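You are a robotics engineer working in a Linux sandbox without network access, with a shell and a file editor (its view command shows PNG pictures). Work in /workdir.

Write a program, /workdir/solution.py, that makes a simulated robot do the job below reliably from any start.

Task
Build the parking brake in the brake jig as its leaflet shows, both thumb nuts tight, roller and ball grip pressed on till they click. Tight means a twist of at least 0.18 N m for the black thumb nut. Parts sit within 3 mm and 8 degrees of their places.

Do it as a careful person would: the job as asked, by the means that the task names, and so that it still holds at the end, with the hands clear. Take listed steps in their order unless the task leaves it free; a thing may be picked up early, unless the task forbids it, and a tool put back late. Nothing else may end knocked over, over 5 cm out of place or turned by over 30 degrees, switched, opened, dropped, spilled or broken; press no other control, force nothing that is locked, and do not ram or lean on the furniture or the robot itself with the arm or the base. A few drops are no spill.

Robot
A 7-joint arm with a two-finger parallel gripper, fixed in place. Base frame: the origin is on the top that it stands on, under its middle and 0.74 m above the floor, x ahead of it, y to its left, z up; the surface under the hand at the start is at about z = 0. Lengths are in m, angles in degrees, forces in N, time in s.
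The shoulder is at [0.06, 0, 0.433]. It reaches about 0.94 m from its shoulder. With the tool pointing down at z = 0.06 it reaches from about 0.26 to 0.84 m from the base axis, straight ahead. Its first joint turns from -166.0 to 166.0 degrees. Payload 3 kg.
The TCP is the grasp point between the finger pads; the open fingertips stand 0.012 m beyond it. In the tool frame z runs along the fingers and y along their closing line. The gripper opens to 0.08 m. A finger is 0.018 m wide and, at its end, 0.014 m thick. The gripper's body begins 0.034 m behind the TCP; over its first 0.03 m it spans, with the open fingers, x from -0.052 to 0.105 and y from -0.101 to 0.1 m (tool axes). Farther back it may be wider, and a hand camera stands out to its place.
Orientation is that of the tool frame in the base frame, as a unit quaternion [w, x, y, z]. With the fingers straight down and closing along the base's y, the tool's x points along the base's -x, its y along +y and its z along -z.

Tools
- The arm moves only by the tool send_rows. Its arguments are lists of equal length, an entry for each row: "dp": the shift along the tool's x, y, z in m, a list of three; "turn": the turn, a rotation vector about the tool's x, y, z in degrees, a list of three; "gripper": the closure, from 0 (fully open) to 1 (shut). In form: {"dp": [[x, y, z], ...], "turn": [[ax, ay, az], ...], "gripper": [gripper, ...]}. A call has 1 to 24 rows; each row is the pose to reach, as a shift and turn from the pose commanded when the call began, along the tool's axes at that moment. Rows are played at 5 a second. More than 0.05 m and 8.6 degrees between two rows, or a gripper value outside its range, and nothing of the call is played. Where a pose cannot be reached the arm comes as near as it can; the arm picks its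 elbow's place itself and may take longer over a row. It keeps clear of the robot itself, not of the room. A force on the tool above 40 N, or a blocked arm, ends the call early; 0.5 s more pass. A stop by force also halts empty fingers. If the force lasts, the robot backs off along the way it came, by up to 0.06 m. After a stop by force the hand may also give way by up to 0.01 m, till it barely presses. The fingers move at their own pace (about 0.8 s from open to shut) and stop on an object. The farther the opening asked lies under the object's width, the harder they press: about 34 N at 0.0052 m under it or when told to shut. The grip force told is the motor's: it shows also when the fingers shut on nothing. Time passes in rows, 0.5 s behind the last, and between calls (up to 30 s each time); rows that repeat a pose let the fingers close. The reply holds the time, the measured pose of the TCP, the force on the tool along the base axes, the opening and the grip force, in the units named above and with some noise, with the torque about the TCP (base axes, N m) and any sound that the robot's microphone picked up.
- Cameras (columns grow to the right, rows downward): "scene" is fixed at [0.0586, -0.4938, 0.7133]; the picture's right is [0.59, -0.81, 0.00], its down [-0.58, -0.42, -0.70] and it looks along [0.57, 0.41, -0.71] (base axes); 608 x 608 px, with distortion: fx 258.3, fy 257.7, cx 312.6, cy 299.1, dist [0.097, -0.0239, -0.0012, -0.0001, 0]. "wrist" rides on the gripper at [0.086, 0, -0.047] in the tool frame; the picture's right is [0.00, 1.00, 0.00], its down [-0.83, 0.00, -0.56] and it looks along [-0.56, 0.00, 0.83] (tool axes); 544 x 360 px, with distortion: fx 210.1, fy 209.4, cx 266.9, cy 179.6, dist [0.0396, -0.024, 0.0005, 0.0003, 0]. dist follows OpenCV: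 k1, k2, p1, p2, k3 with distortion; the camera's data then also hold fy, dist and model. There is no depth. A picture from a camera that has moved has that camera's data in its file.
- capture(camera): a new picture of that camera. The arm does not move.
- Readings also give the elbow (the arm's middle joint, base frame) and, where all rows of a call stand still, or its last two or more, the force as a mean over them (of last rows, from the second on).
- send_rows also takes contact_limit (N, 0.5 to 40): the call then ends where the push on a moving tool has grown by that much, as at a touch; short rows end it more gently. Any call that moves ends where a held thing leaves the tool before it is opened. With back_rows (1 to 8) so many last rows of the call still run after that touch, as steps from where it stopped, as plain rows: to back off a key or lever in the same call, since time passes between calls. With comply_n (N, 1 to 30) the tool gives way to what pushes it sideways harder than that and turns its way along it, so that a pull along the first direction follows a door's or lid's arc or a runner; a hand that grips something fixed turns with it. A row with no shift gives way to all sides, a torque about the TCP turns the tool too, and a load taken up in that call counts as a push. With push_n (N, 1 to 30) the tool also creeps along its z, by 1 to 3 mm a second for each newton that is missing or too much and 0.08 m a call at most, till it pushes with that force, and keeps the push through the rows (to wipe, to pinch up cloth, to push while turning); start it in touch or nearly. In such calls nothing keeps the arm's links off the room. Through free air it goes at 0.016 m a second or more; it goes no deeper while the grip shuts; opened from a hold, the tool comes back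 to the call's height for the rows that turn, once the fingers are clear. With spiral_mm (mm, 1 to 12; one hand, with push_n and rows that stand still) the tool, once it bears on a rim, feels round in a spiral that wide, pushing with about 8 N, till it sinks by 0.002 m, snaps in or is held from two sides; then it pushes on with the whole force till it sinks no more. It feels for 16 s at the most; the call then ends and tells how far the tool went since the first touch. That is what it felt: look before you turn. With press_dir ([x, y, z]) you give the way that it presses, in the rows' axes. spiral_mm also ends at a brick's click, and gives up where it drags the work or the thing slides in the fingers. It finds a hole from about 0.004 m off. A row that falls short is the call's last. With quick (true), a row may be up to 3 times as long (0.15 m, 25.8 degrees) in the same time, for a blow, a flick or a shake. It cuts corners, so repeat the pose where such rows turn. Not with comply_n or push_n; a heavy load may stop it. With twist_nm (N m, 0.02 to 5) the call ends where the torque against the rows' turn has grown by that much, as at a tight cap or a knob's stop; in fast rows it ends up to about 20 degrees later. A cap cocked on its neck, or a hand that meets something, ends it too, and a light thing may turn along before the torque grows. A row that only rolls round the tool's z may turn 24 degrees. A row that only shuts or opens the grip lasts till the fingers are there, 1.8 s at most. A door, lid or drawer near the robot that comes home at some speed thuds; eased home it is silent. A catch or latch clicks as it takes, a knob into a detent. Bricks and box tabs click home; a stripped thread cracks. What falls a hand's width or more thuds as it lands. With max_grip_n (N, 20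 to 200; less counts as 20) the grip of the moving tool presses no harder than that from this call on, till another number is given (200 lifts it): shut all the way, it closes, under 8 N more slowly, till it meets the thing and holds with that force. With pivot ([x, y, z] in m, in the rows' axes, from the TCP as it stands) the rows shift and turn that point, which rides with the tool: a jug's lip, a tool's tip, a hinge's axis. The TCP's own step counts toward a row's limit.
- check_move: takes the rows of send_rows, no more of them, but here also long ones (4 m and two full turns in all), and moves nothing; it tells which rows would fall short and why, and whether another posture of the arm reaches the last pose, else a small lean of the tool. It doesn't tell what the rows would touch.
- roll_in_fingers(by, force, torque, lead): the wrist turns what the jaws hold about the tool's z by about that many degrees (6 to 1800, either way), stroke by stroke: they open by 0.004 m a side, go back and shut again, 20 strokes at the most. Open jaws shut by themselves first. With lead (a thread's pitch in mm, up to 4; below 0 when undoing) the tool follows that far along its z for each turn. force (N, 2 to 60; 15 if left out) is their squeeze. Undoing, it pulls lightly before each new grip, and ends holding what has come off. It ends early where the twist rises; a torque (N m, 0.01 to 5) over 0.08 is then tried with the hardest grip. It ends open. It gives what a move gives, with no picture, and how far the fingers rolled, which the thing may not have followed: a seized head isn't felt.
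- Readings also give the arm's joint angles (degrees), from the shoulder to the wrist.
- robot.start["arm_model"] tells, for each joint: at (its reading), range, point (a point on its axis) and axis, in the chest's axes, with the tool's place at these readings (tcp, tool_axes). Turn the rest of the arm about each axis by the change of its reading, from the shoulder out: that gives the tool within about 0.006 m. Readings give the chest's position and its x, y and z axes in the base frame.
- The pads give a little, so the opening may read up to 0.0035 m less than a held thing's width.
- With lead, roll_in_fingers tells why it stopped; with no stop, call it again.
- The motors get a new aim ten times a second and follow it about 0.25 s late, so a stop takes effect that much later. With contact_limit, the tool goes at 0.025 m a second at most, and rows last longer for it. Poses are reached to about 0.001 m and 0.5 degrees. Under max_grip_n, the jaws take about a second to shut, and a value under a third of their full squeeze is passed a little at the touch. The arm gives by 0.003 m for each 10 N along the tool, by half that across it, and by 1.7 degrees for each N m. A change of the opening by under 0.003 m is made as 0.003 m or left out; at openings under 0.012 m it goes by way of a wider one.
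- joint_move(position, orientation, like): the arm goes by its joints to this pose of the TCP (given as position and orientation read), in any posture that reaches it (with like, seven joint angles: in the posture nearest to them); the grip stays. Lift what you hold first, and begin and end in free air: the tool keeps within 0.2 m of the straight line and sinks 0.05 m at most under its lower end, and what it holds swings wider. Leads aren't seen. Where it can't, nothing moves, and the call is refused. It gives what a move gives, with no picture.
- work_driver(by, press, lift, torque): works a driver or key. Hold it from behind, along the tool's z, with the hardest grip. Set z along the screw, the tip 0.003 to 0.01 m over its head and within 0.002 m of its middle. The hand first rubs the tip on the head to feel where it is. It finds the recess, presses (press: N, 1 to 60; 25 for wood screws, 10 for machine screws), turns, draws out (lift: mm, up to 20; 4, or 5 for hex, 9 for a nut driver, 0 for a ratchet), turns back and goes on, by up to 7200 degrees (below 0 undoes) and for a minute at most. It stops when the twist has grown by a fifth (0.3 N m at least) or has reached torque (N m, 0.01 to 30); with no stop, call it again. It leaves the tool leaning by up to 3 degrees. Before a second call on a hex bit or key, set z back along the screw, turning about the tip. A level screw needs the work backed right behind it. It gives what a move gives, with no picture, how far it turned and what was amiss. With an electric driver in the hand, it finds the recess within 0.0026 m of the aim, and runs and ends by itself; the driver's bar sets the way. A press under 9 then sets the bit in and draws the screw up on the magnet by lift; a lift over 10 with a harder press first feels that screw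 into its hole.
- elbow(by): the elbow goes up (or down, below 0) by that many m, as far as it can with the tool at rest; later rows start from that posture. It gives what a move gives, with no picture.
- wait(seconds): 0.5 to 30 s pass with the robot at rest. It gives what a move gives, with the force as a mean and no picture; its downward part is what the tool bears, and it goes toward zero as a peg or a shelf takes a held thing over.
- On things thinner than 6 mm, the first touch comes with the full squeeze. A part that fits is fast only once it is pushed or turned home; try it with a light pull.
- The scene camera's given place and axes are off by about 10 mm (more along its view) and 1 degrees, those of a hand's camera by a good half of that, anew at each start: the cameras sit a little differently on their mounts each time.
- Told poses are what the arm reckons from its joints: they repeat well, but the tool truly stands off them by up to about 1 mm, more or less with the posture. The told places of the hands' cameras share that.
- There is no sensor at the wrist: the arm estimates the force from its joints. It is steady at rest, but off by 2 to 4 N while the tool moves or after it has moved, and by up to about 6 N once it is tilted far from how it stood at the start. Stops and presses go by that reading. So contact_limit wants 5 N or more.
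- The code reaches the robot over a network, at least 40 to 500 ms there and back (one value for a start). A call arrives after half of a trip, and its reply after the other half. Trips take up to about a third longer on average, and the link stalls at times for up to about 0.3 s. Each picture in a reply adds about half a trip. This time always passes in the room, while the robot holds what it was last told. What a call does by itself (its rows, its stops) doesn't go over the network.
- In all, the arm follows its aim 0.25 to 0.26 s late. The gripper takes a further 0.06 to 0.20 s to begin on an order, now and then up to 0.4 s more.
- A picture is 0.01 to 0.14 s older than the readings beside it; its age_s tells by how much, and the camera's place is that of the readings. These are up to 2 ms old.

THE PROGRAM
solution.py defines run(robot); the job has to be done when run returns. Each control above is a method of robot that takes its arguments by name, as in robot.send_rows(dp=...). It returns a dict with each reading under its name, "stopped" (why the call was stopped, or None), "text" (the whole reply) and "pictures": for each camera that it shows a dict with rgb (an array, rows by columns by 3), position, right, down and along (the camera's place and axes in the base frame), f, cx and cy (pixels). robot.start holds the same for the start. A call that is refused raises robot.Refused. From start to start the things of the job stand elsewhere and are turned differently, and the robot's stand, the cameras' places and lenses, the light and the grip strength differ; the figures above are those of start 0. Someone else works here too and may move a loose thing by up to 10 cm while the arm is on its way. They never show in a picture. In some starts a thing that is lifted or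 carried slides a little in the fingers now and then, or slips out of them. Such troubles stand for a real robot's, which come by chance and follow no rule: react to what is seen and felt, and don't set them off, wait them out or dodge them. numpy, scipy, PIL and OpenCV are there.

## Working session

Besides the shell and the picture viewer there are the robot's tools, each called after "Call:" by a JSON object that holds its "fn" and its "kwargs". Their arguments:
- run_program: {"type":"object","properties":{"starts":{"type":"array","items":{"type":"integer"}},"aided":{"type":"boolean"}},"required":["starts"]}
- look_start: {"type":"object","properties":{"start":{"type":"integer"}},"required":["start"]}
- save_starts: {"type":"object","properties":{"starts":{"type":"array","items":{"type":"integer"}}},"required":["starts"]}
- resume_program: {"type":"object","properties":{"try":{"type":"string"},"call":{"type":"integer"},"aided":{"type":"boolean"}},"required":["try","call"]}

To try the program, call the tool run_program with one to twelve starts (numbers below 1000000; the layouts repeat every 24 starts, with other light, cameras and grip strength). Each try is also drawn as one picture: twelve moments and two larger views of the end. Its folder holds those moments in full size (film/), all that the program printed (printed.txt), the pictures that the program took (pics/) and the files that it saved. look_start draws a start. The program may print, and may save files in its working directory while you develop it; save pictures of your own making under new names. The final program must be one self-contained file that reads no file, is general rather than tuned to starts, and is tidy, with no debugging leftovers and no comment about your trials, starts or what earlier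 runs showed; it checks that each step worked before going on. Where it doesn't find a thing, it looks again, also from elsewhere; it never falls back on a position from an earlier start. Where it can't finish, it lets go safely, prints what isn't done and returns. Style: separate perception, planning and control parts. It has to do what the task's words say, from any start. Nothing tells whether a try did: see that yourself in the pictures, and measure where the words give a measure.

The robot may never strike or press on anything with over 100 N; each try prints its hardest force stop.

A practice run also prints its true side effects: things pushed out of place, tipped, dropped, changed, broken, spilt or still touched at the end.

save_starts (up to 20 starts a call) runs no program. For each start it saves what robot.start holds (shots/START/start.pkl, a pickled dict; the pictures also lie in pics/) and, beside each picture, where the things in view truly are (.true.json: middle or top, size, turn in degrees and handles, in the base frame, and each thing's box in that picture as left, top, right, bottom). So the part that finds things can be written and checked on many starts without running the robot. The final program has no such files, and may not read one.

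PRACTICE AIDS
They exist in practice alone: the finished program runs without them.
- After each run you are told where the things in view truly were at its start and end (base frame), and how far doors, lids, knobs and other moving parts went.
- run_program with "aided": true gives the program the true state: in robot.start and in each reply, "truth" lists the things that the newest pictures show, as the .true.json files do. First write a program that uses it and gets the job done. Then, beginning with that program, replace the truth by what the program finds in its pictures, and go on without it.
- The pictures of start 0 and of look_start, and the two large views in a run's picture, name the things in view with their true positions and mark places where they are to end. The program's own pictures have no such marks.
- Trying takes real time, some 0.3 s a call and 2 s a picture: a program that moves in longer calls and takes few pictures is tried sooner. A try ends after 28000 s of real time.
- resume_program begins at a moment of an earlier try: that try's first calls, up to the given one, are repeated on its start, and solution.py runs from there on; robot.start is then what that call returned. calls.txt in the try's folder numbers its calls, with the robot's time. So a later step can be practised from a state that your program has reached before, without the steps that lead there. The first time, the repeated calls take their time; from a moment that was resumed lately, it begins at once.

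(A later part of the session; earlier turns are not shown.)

```bash
cd /workdir && wc -l src/*.py dev/*.py && cat src/a_geometry.py
```

```text
   232 src/a_geometry.py
   124 src/b_shapes.py
   210 src/c1_views.py
   126 src/c2_search.py
    35 src/c3_world.py
    90 src/d1_kinematics.py
   136 src/d2_room.py
    70 src/e1_arm.py
    81 src/f1_eyes.py
  1104 dev/_all.py
    27 dev/e1.py
    24 dev/e2.py
    39 dev/e3.py
     9 dev/e4.py
    12 dev/fake.py
   150 dev/fit0.py
    78 dev/lib.py
    39 dev/lib0.py
    22 dev/m1.py
    24 dev/m2.py
    12 dev/m3.py
    37 dev/m4.py
     9 dev/m5.py
    14 dev/m6.py
    35 dev/m7.py
     5 dev/s1.py
    12 dev/s2.py
    24 dev/s3.py
     5 dev/s4.py
    29 dev/s5.py
    11 dev/s6.py
    30 dev/s7.py
    21 dev/s8.py
    19 dev/t1.py
    14 dev/t2.py
     6 dev/t3.py
     6 dev/t4.py
     8 dev/util.py
  2929 total
"""Builds the parking brake in the brake jig, as its leaflet shows.

Lengths are in metres (shapes are written in millimetres), angles in degrees, and poses are 4 x 4 matrices.
The file has these parts: geometry, shapes, perception, planning, control and the job itself.
"""
import itertools

import cv2
import numpy as np
from scipy.spatial import ConvexHull, cKDTree
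from scipy.spatial.transform import Rotation

MM = 1e-3
EX, EY, EZ = np.eye(3)


class Trouble(Exception):
    """A step did not go as planned."""


# ======================================================================================================================
# Geometry
# ======================================================================================================================

def unit(v):
    v = np.asarray(v, float)
    return v / np.maximum(np.linalg.norm(v, axis=-1, keepdims=True), 1e-12)


def turn(axis, degrees):
    return Rotation.from_rotvec(np.radians(degrees) * unit(axis)).as_matrix()


def turn_vector(rotation):
    return Rotation.from_matrix(rotation).as_rotvec(degrees=True)


def angle_between(a, b):
    return np.degrees(np.arccos(np.clip(np.dot(unit(a), unit(b)), -1, 1)))


def align(a, b):
    """The smallest rotation that takes direction a to direction b."""
    axis = np.cross(a, b)
    if np.linalg.norm(axis) < 1e-9:
        axis = np.cross(a, EX if abs(unit(a)[0]) < 0.9 else EY)
    return turn(axis, angle_between(a, b))


def pose(position=(0, 0, 0), rotation=np.eye(3)):
    result = np.eye(4)
    result[:3, :3], result[:3, 3] = rotation, position
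    return result


def flat_pose(x, y, z, yaw=0.0):
    return pose((x, y, z), turn(EZ, yaw))


def yaw_of(frame):
    return np.degrees(np.arctan2(frame[1, 0], frame[0, 0]))


def inverse(frame):
    return pose(-frame[:3, :3].T @ frame[:3, 3], frame[:3, :3].T)


def apply(frame, points):
    return np.asarray(points) @ frame[:3, :3].T + frame[:3, 3]


def shifted(frame, by):
    return pose(frame[:3, 3] + by, frame[:3, :3])


def nudged(frame, step, centre):
    """The frame after a shift step[:3] and a turn step[3:] (radians) about centre."""
    rotation = Rotation.from_rotvec(step[3:]).as_matrix()
    return pose(centre + step[:3] + rotation @ (frame[:3, 3] - centre), rotation @ frame[:3, :3])


def blend(a, b, share):
    rotation = Rotation.from_rotvec(turn_vector(b[:3, :3] @ a[:3, :3].T) * share, degrees=True).as_matrix()
    return pose(a[:3, 3] + share * (b[:3, 3] - a[:3, 3]), rotation @ a[:3, :3])


def apart(a, b):
    """Distance and angle between two poses."""
    return np.linalg.norm(a[:3, 3] - b[:3, 3]), np.linalg.norm(turn_vector(b[:3, :3] @ a[:3, :3].T))


class Solid:
    """A convex solid, the hull of some points (mm). A bore only lends its rims to the outline of its body."""

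    def __init__(self, points, material, bore=False):
        hull = ConvexHull(np.asarray(points, float) * MM)
        self.material, self.bore = material, bore
        self.corners = hull.points[hull.vertices]
        self.planes = np.unique(np.round(hull.equations, 7), axis=0)
        self.triangles = hull.points[hull.simplices]
        self.centre = (self.corners.min(0) + self.corners.max(0)) / 2
        self.radius = np.linalg.norm(self.corners - self.centre, axis=1).max()
        self.large = self.radius > 0.1
        face, side = np.nonzero(hull.neighbors > np.arange(len(hull.neighbors))[:, None])
        normals = np.stack([hull.equations[face, :3], hull.equations[hull.neighbors[face, side], :3]], 1)
        ends = np.stack([self.triangles[face, (side + 1) % 3], self.triangles[face, (side + 2) % 3]], 1)
        bent = np.sum(normals[:, 0] * normals[:, 1], 1) < 0.99999
        self.edge_ends, self.edge_normals = ends[bent], normals[bent]

    def distance(self, points):
        """Negative inside; outside, never more than the true distance."""
        return (points @ self.planes[:, :3].T + self.planes[:, 3]).max(-1)

    def blocks(self, points, rays):
        """Which of the rays from the points pass through the solid."""
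        outside = points @ self.planes[:, :3].T + self.planes[:, 3] + 0.1 * MM
        rate = rays @ self.planes[:, :3].T
        cross = -outside / np.where(np.abs(rate) < 1e-12, 1e-12, rate)
        return np.maximum(np.where(rate < 0, cross, 0).max(1), 0) < np.where(rate >= 0, cross, 1).min(1)

    def surface(self, spacing):
        """Points all over the solid, about spacing apart; of a large solid, along its edges only."""
        if self.large:
            spacing = self.radius / 25
            return np.vstack([np.linspace(a, b, 2 + int(np.linalg.norm(b - a) / spacing)) for a, b in self.edge_ends])
        points = [self.corners]
        for a, b, c in self.triangles:
            steps = int(np.ceil(max(np.linalg.norm(b - a), np.linalg.norm(c - a), np.linalg.norm(c - b)) / spacing))
            i, j = np.triu_indices(steps + 1)
            points.append(a + np.outer(i, b - a) / steps + np.outer(j - i, c - a) / steps)
        points = np.vstack(points)
        return points[np.unique(np.floor(points / spacing), axis=0, return_index=True)[1]]


def ring(x, y, z, radius):
    sides = 16 if radius < 2.5 or radius > 30 else 24 if radius < 7 else 36
    angles = np.arange(sides) * 2 * np.pi / sides
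    radius *= 1 + (np.pi / sides) ** 2 / 3
    return np.c_[x + radius * np.cos(angles), y + radius * np.sin(angles), np.full(sides, z)]


def slab(discs, bottom, top, material):
    """An upright plate whose outline is the hull of discs (x, y, radius)."""
    return Solid(np.vstack([ring(x, y, z, radius) for x, y, radius in discs for z in (bottom, top)]), material)


def pin(x, y, radius, bottom, top, material, taper=0.0, tip=0.0):
    """An upright cylinder whose radius shrinks by taper over the last tip of its length."""
    rings = [(bottom, radius), (top - tip, radius), (top, radius - taper)]
    return Solid(np.vstack([ring(x, y, z, r) for z, r in rings]), material)


def bore(x, y, radius, bottom, top, material):
    return Solid(np.vstack([ring(x, y, z, radius) for z in (bottom, top)]), material, bore=True)


def box(xs, ys, zs, material=None):
    return Solid(list(itertools.product(xs, ys, zs)), material)


def sphere(z, radius, material):
    angles = np.radians(np.arange(-84, 85, 12))
    rings = [ring(0, 0, z + radius * np.sin(a), radius * np.cos(a) * 1.002) for a in angles]
    return Solid(np.vstack(rings), material)


class Body:
    """A rigid thing made of solids, with samples of its edges (for sight) and of its surface (for clearance)."""

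    def __init__(self, solids, edge_step=1.2 * MM, surface_step=2.5 * MM):
        self.solids = [solid for solid in solids if not solid.bore]
        self.corners = np.vstack([solid.corners for solid in self.solids])
        self.centre = (self.corners.min(0) + self.corners.max(0)) / 2
        self.radius = np.linalg.norm(self.corners - self.centre, axis=1).max()
        self.solid_centres = np.array([solid.centre for solid in self.solids])
        self.solid_radii = np.array([solid.radius for solid in self.solids])
        self.surface = np.vstack([solid.surface(surface_step) for solid in self.solids])
        samples = [self._edge_samples(solid, edge_step) for solid in solids]
        self.edge_points, self.edge_tangents, self.edge_normals, self.edge_lengths = map(np.concatenate, zip(*samples))
        self.edge_solid = np.concatenate([np.full(len(s[0]), k) for k, s in enumerate(samples)])
        self.edge_is_rim = np.array([solid.bore for solid in solids])[self.edge_solid]
        self.edge_material = np.array([solid.material or '' for solid in solids])[self.edge_solid]
        self.edge_is_sharp = np.sum(self.edge_normals[:, 0] * self.edge_normals[:, 1], 1) < 0.65

    def _edge_samples(self, solid, step):
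        along = solid.edge_ends[:, 1] - solid.edge_ends[:, 0]
        lengths = np.linalg.norm(along, axis=1)
        counts = np.maximum(1, np.round(lengths / step)).astype(int)
        edge = np.repeat(np.arange(len(counts)), counts)
        share = (np.concatenate([np.arange(n) for n in counts]) + 0.5) / counts[edge]
        points, normals = solid.edge_ends[edge, 0] + share[:, None] * along[edge], solid.edge_normals[edge]
        keep = np.ones(len(points), bool)
        if solid.bore:
            keep = np.abs(normals[:, :, 2]).max(1) > 0.99
        else:
            lean = 0.05 * MM * unit(normals[:, 0] - normals[:, 1])
            for other in self.solids:
                if other is not solid:
                    covered = [other.distance(points + sign * lean) < 0 for sign in (1, -1)]
                    keep &= ~(covered[0] | covered[1]) if other.material == solid.material else ~(
                        covered[0] & covered[1])
        return points[keep], unit(along)[edge][keep], normals[keep], (lengths / counts)[edge][keep]

    def distance(self, points):
        return np.min([solid.distance(points) for solid in self.solids], axis=0)

    def may_block(self, points, eye):
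        rays = eye - points
        share = np.clip(np.sum((self.centre - points) * rays, 1) / np.sum(rays * rays, 1), 0, 1)
        return np.linalg.norm(points + share[:, None] * rays - self.centre, axis=1).min() < self.radius

    def blocks(self, points, eye):
        """Which of the points the body hides from the eye."""
        rays = eye - points
        offsets = self.solid_centres[:, None] - points
        share = np.clip(np.sum(offsets * rays, 2) / np.sum(rays * rays, 1), 0, 1)
        near = np.linalg.norm(share[..., None] * rays - offsets, axis=2) < self.solid_radii[:, None]
        hidden = np.zeros(len(points), bool)
        for solid, rows in zip(self.solids, near):
            if rows.any():
                hidden[rows] |= solid.blocks(points[rows], rays[rows])
        return hidden

    def outline(self, eye):
        """Indices of the edge samples that show from the eye, and which of them lie on a solid's contour."""
        facing = np.einsum('nij,nj->ni', self.edge_normals, eye - self.edge_points) > 0
        contour = facing[:, 0] != facing[:, 1]
        cap_shows = np.any(facing & (np.abs(self.edge_normals[:, :, 2]) > 0.99), axis=1)
        shows = np.where(self.edge_is_rim, cap_shows, contour | (facing.all(1) & self.edge_is_sharp))
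        index = np.flatnonzero(shows)
        index = index[~self.blocks(self.edge_points[index], eye)]
        return index, (contour & ~self.edge_is_rim)[index]
```

```bash
cd /workdir && cat src/b_shapes.py src/c1_views.py
```

```text
# ======================================================================================================================
# Shapes (mm). A part's z is up when it is built in; the jig's x runs along its label and its y towards the leaflet.
# ======================================================================================================================

STUD_PITCH, LINK_PITCH = 56.6, 47.2
JIG_PLATE = box((-99.5, 99.5), (-87.4, 87.4), (0, 14), 'green')
JIG = Body(
    [JIG_PLATE, box((-71.4, -0.3), (-71.7, -59.2), (13.9, 14.15), 'grey')]
    + [pin(x, y, 4.5, 14, 23.4, 'grey', 1.3, 3) for x, y in
       ((-26.8, -2.2), (-8.3, -15.1), (1.7, 24.3), (35.9, -15.1), (67.9, 4.6))]
    + [pin(x, y, 4, 14, 34, 'grey', 1.45, 3.7) for x, y in ((-73.3, 41.2), (-55.4, 62.7), (44.5, -55), (71.8, -50.3))]
    + [pin(x, y, 8.1, 14, 25, 'grey') for x, y in ((-82.2, 67.1), (60.6, -66.4))]
    + [pin(x, y, 5.2, 14, 14.8, 'black') for x in (-90, 90) for y in (-78.8, 78.8)], edge_step=1.6 * MM)

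BOARD_PLATE = box((-95, 95), (-115, 115), (0, 10), 'wood')
FIRST_BOARD = Body(
    [BOARD_PLATE] + [box((x - 4, x + 4), (y - 16, y + 16), (10, 18), 'wood') for x, y in
                     ((-64, 89), (36.5, 89), (-50, 23), (8, 23))]
    + [pin(66.5, y, r, 10, top, 'grey') for y in (-32, -87.5) for r, top in ((6, 18), (3, 23))], edge_step=3 * MM)
SECOND_BOARD = Body(
    [BOARD_PLATE] + [box((x - 4, x + 4), ys, (10, 18), 'wood') for x in (16, 43) for ys in ((-42, 13), (-104, -76))]
    + [pin(x, y, r, 10, top, 'grey') for x, y, foot in
       ((-66, 89, 6), (-5, 89, 6), (61, 87, 6), (-68.5, 29, 9), (-69, -33, 6), (-69, -88, 6))
       for r, top in ((foot, 18), (3, 23))], edge_step=3 * MM)
LEAFLET = Body([Solid([(x, y, z) for x in (-210, 210) for y, z in ((0, 0), (0, 3), (150, 265), (193, 0))], 'grey')],
               edge_step=5 * MM, surface_step=0.02)

# The bench's fixtures and the wall, in the jig's frame, and the robot's own stand, in the base frame.
FIXTURES = Body([box((250, 668), (142, 520), (0, 104)), box((-547, -333), (158, 432), (0, 14)),
                 box((-525, -362), (180, 215), (0, 173)), box((-525, -362), (215, 410), (0, 125)),
                 box((468, 700), (-112, 132), (0, 30)), box((490, 700), (-112, 132), (0, 95)),
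                 box((-900, 900), (515, 600), (0, 1500))], edge_step=0.5, surface_step=0.04)
STAND = Body([box((-140, 151), (-133, 219), (72, 104)), pin(0, 0, 130, 0, 72, None), pin(-12, 203, 35, 104, 1200, None),
              pin(60, 0, 78, 104, 250, None, 20, 90), box((-90, 60), (-95, 95), (104, 200)),
              pin(60, 0, 62, 250, 520, None)], edge_step=0.5, surface_step=0.02)

# The hand, in the tool frame. The finger is the one on the +y side, shut.
PALM = Body([Solid([(sx * x, sy * y, z) for sx in (-1, 1) for sy in (-1, 1)
                    for x, y, z in ((19, 94, -34), (22, 102, -42), (24, 104, -78), (32, 100, -105), (32, 45, -126))], None),
             box((-52, 30), (-18, 18), (-110, -46)),
             Solid([(x, y, z) for y in (-16, 16) for x, z in
                    ((72, -66), (99, -50), (116, -72), (90, -90), (30, -110), (30, -95))], None)],
            edge_step=0.05, surface_step=9 * MM)
FINGER = Body([box((-9, 9), (0, 14.5), (-6, 12)),
               Solid([(sx * x, y, z) for sx in (-1, 1) for x, y, z in
                      ((9, 0, -6), (9, 15, -3), (10.5, 26, -24), (10.5, 26, -36), (10.5, 2, -36))], None)],
              edge_step=1.2 * MM, surface_step=4 * MM)
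CAMERA = pose((0.0857, 0, -0.0477), turn(EY, -34.2) @ turn(EZ, 90))
DOWN = np.diag([-1.0, 1.0, -1.0])


def fingers(tool, gap):
    return [(FINGER, tool @ flat_pose(0, side * gap / 2, 0, 90 - 90 * side)) for side in (1, -1)]


def bores(xs, radius, top, material):
    return [bore(x, 0, radius, 0, top, material) for x in xs]


MOUNT = Body([slab([(0, 0, 14.2), (STUD_PITCH, 0, 14.2)], 0, 7.5, 'black'), box((31, 63), (0, 50.6), (0, 7.5), 'black'),
              box((31, 63), (14.3, 50.6), (7.5, 33.8), 'black')]
             + [pin(x, 0, 3.85, 7.5, 36, 'black') for x in (0, STUD_PITCH)]
             + [pin(x, 0, 3.9, 36, 50, 'grey', 0.8, 2) for x in (0, STUD_PITCH)])
BUSH = Body([pin(0, 0, 10, 0, 3.2, 'orange'), pin(0, 0, 6.05, 3.2, 13.6, 'orange')] + bores([0], 4.1, 13.6, 'orange'))
LEVER = Body([pin(0, 0, 12, 0, 9.9, 'blue'), slab([(28.3, 0, 8.9), (-96.2, 0, 8.9)], 0, 9.9, 'blue'),
              pin(28.3, 0, 2.4, 9.9, 20.6, 'grey', 0.5, 1), pin(-96.2, 0, 3.5, 9.9, 24.4, 'grey', 0.5, 1)]
             + bores([0], 6.6, 9.9, 'blue'))
SHOE_ARM = Body([pin(0, 0, 12, 0, 9.9, 'grey'), slab([(0, 0, 9), (73, 0, 9)], 0, 9.9, 'grey'),
                 pin(40.6, 0, 2.5, 9.9, 20.6, 'grey', 0.5, 1), pin(73, 0, 4.85, 9.9, 46.3, 'grey', 0.5, 1)]
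                + bores([0], 6.65, 9.9, 'grey'))
LINK = Body([slab([(0, 0, 8), (LINK_PITCH, 0, 8)], 0, 6.8, 'orange')] + bores([0, LINK_PITCH], 3.6, 6.8, 'orange'))
COLLAR = Body([pin(0, 0, 9, 0, 10.9, 'grey')] + bores([0], 4.3, 10.9, 'grey'))
COVER = Body([slab([(0, 0, 12.9), (STUD_PITCH, 0, 12.9), (STUD_PITCH / 2, -21, 8)], 0, 5.8, 'grey')]
             + bores([0, STUD_PITCH], 4.6, 5.8, 'grey'))
NUT = Body([pin(0, 0, 13, 6, 15.7, 'black'), pin(0, 0, 8, 0, 6, 'black')] + bores([0], 4.75, 15.7, 'black'))
ROLLER = Body([pin(0, 0, 11.1, 0, 46, 'black')])
BALL = Body([sphere(21.5, 15.7, 'red'), pin(0, 0, 8.8, 0, 12, 'red')])


class Kind:
    """A sort of thing: its body, its main colour, how it mostly rests, and points just inside and outside of it."""

    def __init__(self, name, body, material, rest=np.eye(3), round_=False, probes=None):
        self.name, self.body, self.material, self.rest, self.round = name, body, material, rest, round_
        self.inside, self.outside = probes or self._probes()

    def _probes(self):
        low, high = self.body.corners.min(0) - 5 * MM, self.body.corners.max(0) + 5 * MM
        points = np.random.default_rng(0).uniform(low, high, (4000, 3))
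        depth = np.min([s.distance(points) for s in self.body.solids if s.material == self.material], axis=0)
        return points[depth < -1.2 * MM][:50], points[np.abs(self.body.distance(points) - 4 * MM) < 1 * MM][:60]


def frame_of_points(xs, ys, z, inset):
    """Points along a rectangle, drawn in by inset (mm)."""
    xs, ys = (np.linspace(low + inset, high - inset, 9) for low, high in (xs, ys))
    return np.array([(x, y, z) for x in xs for y in ys if x in xs[[0, -1]] or y in ys[[0, -1]]]) * MM


def plate_probes(half_x, half_y, top, blanks=()):
    xs, ys = (-half_x, half_x), (-half_y, half_y)
    return (np.vstack([frame_of_points(xs, ys, top, inset) for inset in (5, 22)]),
            np.vstack([frame_of_points(xs, ys, top, -7), np.reshape(blanks, (-1, 3)) * MM]))


def leaflet_probes():
    def border(inset):
        sides = [(side * (210 - inset), 0.492 * up, 0.87 * up) for side in (-1, 1) for up in range(10, 130, 15)]
        return np.array(sides + [(x, 0.7 * inset, max(0, 1.2 * inset)) for x in range(-200, 201, 20)]) * MM
    return np.vstack([border(6), border(20)]), border(-12)


ON_ITS_SIDE = turn(EY, 90)
KINDS = {kind.name: kind for kind in (
    Kind('jig', JIG, 'green', probes=plate_probes(99.5, 87.4, 14, [(x, -65.5, 14) for x in range(-68, 0, 6)])),
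    Kind('first board', FIRST_BOARD, 'wood', probes=plate_probes(95, 115, 10)),
    Kind('second board', SECOND_BOARD, 'wood', probes=plate_probes(95, 115, 10)),
    Kind('leaflet', LEAFLET, 'grey', probes=leaflet_probes()),
    Kind('mount', MOUNT, 'black'), Kind('bush', BUSH, 'orange', round_=True), Kind('lever', LEVER, 'blue'),
    Kind('shoe arm', SHOE_ARM, 'grey'), Kind('link', LINK, 'orange'), Kind('collar', COLLAR, 'grey', round_=True),
    Kind('cover', COVER, 'grey'), Kind('thumb nut', NUT, 'black', round_=True),
    Kind('roller', ROLLER, 'black', ON_ITS_SIDE, True), Kind('ball grip', BALL, 'red', ON_ITS_SIDE, True))}


# ======================================================================================================================
# Perception: pictures, colours and edges
# ======================================================================================================================

def ramp(value, none, full):
    return np.clip((value - none) / (full - none), 0, 1)


def bench_colour(rgb):
    """The colour of the blue-grey bench, against which all other colours are judged."""
    pixels = cv2.GaussianBlur(rgb.astype(np.float32), (0, 0), 1.5)[::2, ::2].reshape(-1, 3) + 4
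    blueness = np.log(pixels[:, 2] / pixels[:, 0])
    plain = (np.abs(np.log(pixels[:, 1] ** 2 / (pixels[:, 0] * pixels[:, 2]))) < 0.25) & (pixels[:, 1] > 35)
    counts, edges = np.histogram(blueness[plain], 120, (-0.3, 0.9))
    counts = np.convolve(counts, np.ones(5), 'same')
    bluest = np.flatnonzero(counts > 0.25 * counts.max())[-1]
    peak = edges[max(0, bluest - 8) + counts[max(0, bluest - 8):].argmax()]
    return np.median(pixels[plain & (np.abs(blueness - peak) < 0.04)], 0)


# How much a pixel looks like each material, from its blueness, greenness and lightness (logarithms; bench = 0).
MATERIALS = {
    'bench': lambda b, g, v: ramp(np.abs(b), 0.16, 0.08) * ramp(np.abs(g), 0.12, 0.06),
    'wood': lambda b, g, v: ramp(np.abs(b + 0.7), 0.3, 0.16) * ramp(np.abs(g - 0.05), 0.14, 0.08),
    'green': lambda b, g, v: ramp(g, 0.07, 0.15) * ramp(np.abs(b + 0.13), 0.4, 0.25),
    'blue': lambda b, g, v: ramp(b, 0.15, 0.4) * ramp(g, 0.25, 0.1),
    'red': lambda b, g, v: ramp(g - 0.1 * b, -0.03, -0.15) * ramp(b, -0.4, -0.7),
    'orange': lambda b, g, v: ramp(b, -0.9, -1.2) * ramp(g - 0.1 * b, -0.15, -0.03),
    'black': lambda b, g, v: ramp(np.abs(b + 0.25) - 0.4 * ramp(v, -0.8, -1.7), 0.24, 0.13) * ramp(g, 0.13, 0.06)
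    * ramp(v, -0.15, -0.45),
    'grey': lambda b, g, v: ramp(np.abs(b + 0.29), 0.23, 0.13) * ramp(np.abs(g), 0.12, 0.06) * ramp(v, -1.1, -0.7)}


class View:
    """One picture with its camera."""

    def __init__(self, picture, bench, mounting=np.eye(4)):
        self.rgb, self.bench = picture['rgb'], bench
        axes = Rotation.from_matrix(np.c_[picture['right'], picture['down'], picture['along']]).as_matrix()
        self.told = pose(picture['position'], axes)
        self.pose = self.told @ mounting
        self.focal, self.centre = np.array([picture['f'], picture['fy']]), np.array([picture['cx'], picture['cy']])
        self.distortion = np.array(picture['dist'], float)
        self.image = cv2.GaussianBlur(self.rgb.astype(np.float32), (0, 0), 0.6)
        self.hand = []
        self._likeness = {}

    @property
    def eye(self):
        return self.pose[:3, 3]

    def likeness(self, material):
        if material not in self._likeness:
            logs = np.log((self.image + 4) / self.bench.astype(np.float32))
            blueness, greenness = logs[..., 2] - logs[..., 0], logs[..., 1] - (logs[..., 0] + logs[..., 2]) / 2
            self._likeness[material] = MATERIALS[material](blueness, greenness, logs.mean(2)).astype(np.float32)
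        return self._likeness[material]

    def project(self, points):
        """Pixels of points, and which of them lie inside the picture."""
        local = apply(inverse(self.pose), points)
        flat = local[..., :2] / np.maximum(local[..., 2:], 5 * MM)
        x, y = flat[..., 0], flat[..., 1]
        k1, k2, p1, p2, k3 = self.distortion
        r2 = np.minimum(x * x + y * y, 3.0)
        bent = flat * (1 + r2 * (k1 + r2 * (k2 + r2 * k3)))[..., None]
        bent += np.stack([2 * p1 * x * y + p2 * (r2 + 2 * x * x), p1 * (r2 + 2 * y * y) + 2 * p2 * x * y], -1)
        pixels = bent * self.focal + self.centre
        size = np.array(self.rgb.shape[1::-1])
        return pixels, (local[..., 2] > 0.02) & np.all((pixels > 3) & (pixels < size - 4), -1)

    def pixel_rates(self, points):
        """How the pixels of points move with them (n x 2 x 3)."""
        local = apply(inverse(self.pose), points)
        rates = self.pose[:3, :2].T[None] - (local[:, :2] / local[:, 2:])[:, :, None] * self.pose[:3, 2]
        return rates * (self.focal / local[:, 2:])[:, :, None]

    def sees(self, points, others=()):
        """Which points lie in the picture and are hidden neither by the fingers nor by the other things."""
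        shown = self.project(points)[1]
        for body, frame in itertools.chain(self.hand, others):
            back = inverse(frame)
            if shown.any() and body.may_block(apply(back, points), apply(back, self.eye)):
                shown[shown] = ~body.blocks(apply(back, points[shown]), apply(back, self.eye))
        return shown


def sample(image, pixels):
    """Image values at a grid of pixels."""
    return cv2.remap(image, pixels.astype(np.float32), None, cv2.INTER_LINEAR, borderMode=cv2.BORDER_REPLICATE)


class Outline:
    """The edges that a body shows in one view, to be matched with the picture's edges."""

    def __init__(self, view, body, frame, others=(), most=400):
        index, contour = body.outline(apply(inverse(frame), view.eye))
        stride = 1 + len(index) // most
        index, contour = index[::stride], contour[::stride]
        self.whole = body.edge_lengths[index].sum() * stride
        shown = view.sees(apply(frame, body.edge_points[index]), others)
        self.view, self.contour, index = view, contour[shown], index[shown]
        self.points, self.tangents = body.edge_points[index], body.edge_tangents[index]
        self.materials, self.rim = body.edge_material[index], body.edge_is_rim[index]
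        self.outward = body.edge_normals[index].sum(1)
        self.outward[self.rim] *= (-1, -1, 0)
        self.lengths = body.edge_lengths[index] * stride

    def match(self, frame, reach):
        """Per sample: its place, its pixel rate across the edge, the offset to the edge seen, a weight, its length."""
        if not len(self.points):
            return np.zeros((0, 3)), np.zeros((0, 3)), np.zeros(0), np.zeros(0), np.zeros(0)
        view, points = self.view, apply(frame, self.points)
        pixels, rates = view.project(points)[0], view.pixel_rates(points)
        along = np.einsum('nij,nj->ni', rates, self.tangents @ frame[:3, :3].T)
        lengths, along = np.linalg.norm(along, axis=1) * self.lengths, unit(along)
        across = np.c_[along[:, 1], -along[:, 0]]
        across *= np.where(np.einsum('ni,nij,nj->n', across, rates, self.outward @ frame[:3, :3].T) < 0, -1, 1)[:, None]
        steps = np.arange(-np.ceil(5 * reach) - 4, np.ceil(5 * reach) + 5) * 0.5
        grid = pixels[:, None] + steps[:, None] * across[:, None]
        colours = sample(view.image, grid + 0.6 * along[:, None]) + sample(view.image, grid - 0.6 * along[:, None])
        contrast = np.linalg.norm(colours[:, 2:] - colours[:, :-2], axis=2)[:, 2:-2] * (50 / view.bench[1])
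        likeness = np.zeros(grid.shape[:2], np.float32)
        for material in set(self.materials):
            rows = self.materials == material
            likeness[rows] = sample(view.likeness(material), grid[rows])
        inside, outside, steps = likeness[:, :-6], likeness[:, 6:], steps[3:-3]
        fits = np.where(self.contour[:, None], inside * (1 - 0.7 * outside), 0.35 * np.maximum(inside, outside)) + 0.02
        before, middle, after = contrast[:, :-2], contrast[:, 1:-1], contrast[:, 2:]
        strength = ((middle > before) & (middle >= after)) * fits[:, 1:-1] * middle ** 2 / (middle ** 2 + 7 ** 2)
        best = np.arange(len(points)), (strength * np.exp(-0.5 * (steps[1:-1] / reach) ** 2)).argmax(1)
        bend = np.minimum(before[best] - 2 * middle[best] + after[best], -1e-6)
        offsets = steps[1:-1][best[1]] + np.clip(0.25 * (before[best] - after[best]) / bend, -0.3, 0.3)
        weights = lengths * strength[best] / (1 + (offsets / (0.8 * reach)) ** 2)
        return points, np.einsum('ni,nij->nj', across, rates), offsets, weights, lengths


def motion_rates(points, rates, centre):
    """How the samples' offsets change with a shift of their body and its turn about centre."""
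    return np.c_[rates, np.cross(points - centre, rates)]


def fit_motion(group, views, others=(), slack=(0.01,) * 3 + (0.4,) * 3, reaches=(3, 2, 2, 1.5, 1, 1), axes=np.eye(3),
               centre=None, most=400):
    """The rigid motion that lays the edges of a group of (body, pose) on the pictures' edges.

    slack tells how far the group may shift along the axes and turn about them (m, radians). Outlines may also swell
    by a fraction of a pixel, so that a thing's apparent size doesn't count for more than it can."""
    centre = apply(group[0][1], group[0][0].centre) if centre is None else centre
    basis = np.eye(7)
    basis[:3, :3] = basis[3:6, 3:6] = axes
    stiffness, moved = basis @ np.diag(1 / np.square([*slack, 0.15])) @ basis.T, np.zeros(7)
    motion, outlines, drawn_at = np.eye(4), [], None
    for reach in reaches:
        now = motion @ pose(centre)
        if drawn_at is None or apart(now, drawn_at)[0] > 2 * MM or apart(now, drawn_at)[1] > 2:
            placed, drawn_at = [(body, motion @ frame) for body, frame in group], now
            outlines = [(Outline(view, *placed[k], placed[:k] + placed[k + 1:] + list(others), most), group[k][1])
                        for view in views for k in range(len(group))]
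        normal, pull = stiffness.copy(), -stiffness @ moved
        for outline, frame in outlines:
            points, rates, offsets, weights, _ = outline.match(motion @ frame, reach)
            jacobian = np.c_[motion_rates(points, rates, now[:3, 3]), outline.contour | outline.rim]
            normal += jacobian.T @ (jacobian * weights[:, None]) / reach
            pull += jacobian.T @ (weights * (offsets - jacobian[:, 6] * moved[6])) / reach
        step = np.linalg.solve(normal, pull)
        motion, moved = nudged(motion, step[:6], now[:3, 3]), moved + step
    return motion


def fit_pose(body, frame, views, others=(), **options):
    return fit_motion([(body, frame)], views, others, **options) @ frame


def agreement(body, frame, views, others=(), most=400):
    """The share of the body's contour that the pictures bear out, and how many whole outlines that rests on."""
    found = length = shown = 0
    for view in views:
        outline = Outline(view, body, frame, others, most)
        *_, weights, lengths = outline.match(frame, 1.2)
        found, length = found + weights[outline.contour].sum(), length + lengths[outline.contour].sum()
        shown += outline.lengths.sum() / max(outline.whole, 1e-9)
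    return found / max(length, 1e-9), shown


def calibrate(views, jig, mounting, reaches):
    """The jig's pose and the true seat of the hand camera (as a change of its told pose), from views of the jig."""
    count, moved = len(views), np.zeros(12 + 6 * len(views))
    for reach in reaches:
        play = np.array([0.4 * MM] * 3 + [0.001] * 3) * (1 if reach < 1.6 else 2 * reach)
        slack = np.r_[[0.008] * 3, [0.02] * 3, 0.02, 0.02, 0.3 * MM, 0.002, 0.002, 0.2, np.tile(play, count)]
        normal, pull = np.diag(slack ** -2), -moved * slack ** -2
        for k, view in enumerate(views):
            own = slice(12 + 6 * k, 18 + 6 * k)
            view.pose = nudged(view.told @ mounting, moved[own], jig[:3, 3])
            points, rates, offsets, weights, _ = Outline(view, JIG, jig).match(jig, reach)
            jacobian = np.zeros((len(points), len(moved)))
            jacobian[:, :6] = -motion_rates(points, rates, view.eye) @ np.kron(np.eye(2), view.pose[:3, :3])
            jacobian[:, 6:12] = motion_rates(points, rates, jig[:3, 3])
            jacobian[:, own] = -jacobian[:, 6:12]
            normal += jacobian.T @ (jacobian * weights[:, None])
            pull += jacobian.T @ (weights * offsets)
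        step = np.linalg.solve(normal, pull)
        moved += step
        mounting, jig = mounting @ nudged(np.eye(4), step[:6], np.zeros(3)), nudged(jig, step[6:12], jig[:3, 3])
    for view in views:
        view.pose = view.told @ mounting
    return jig, mounting
```

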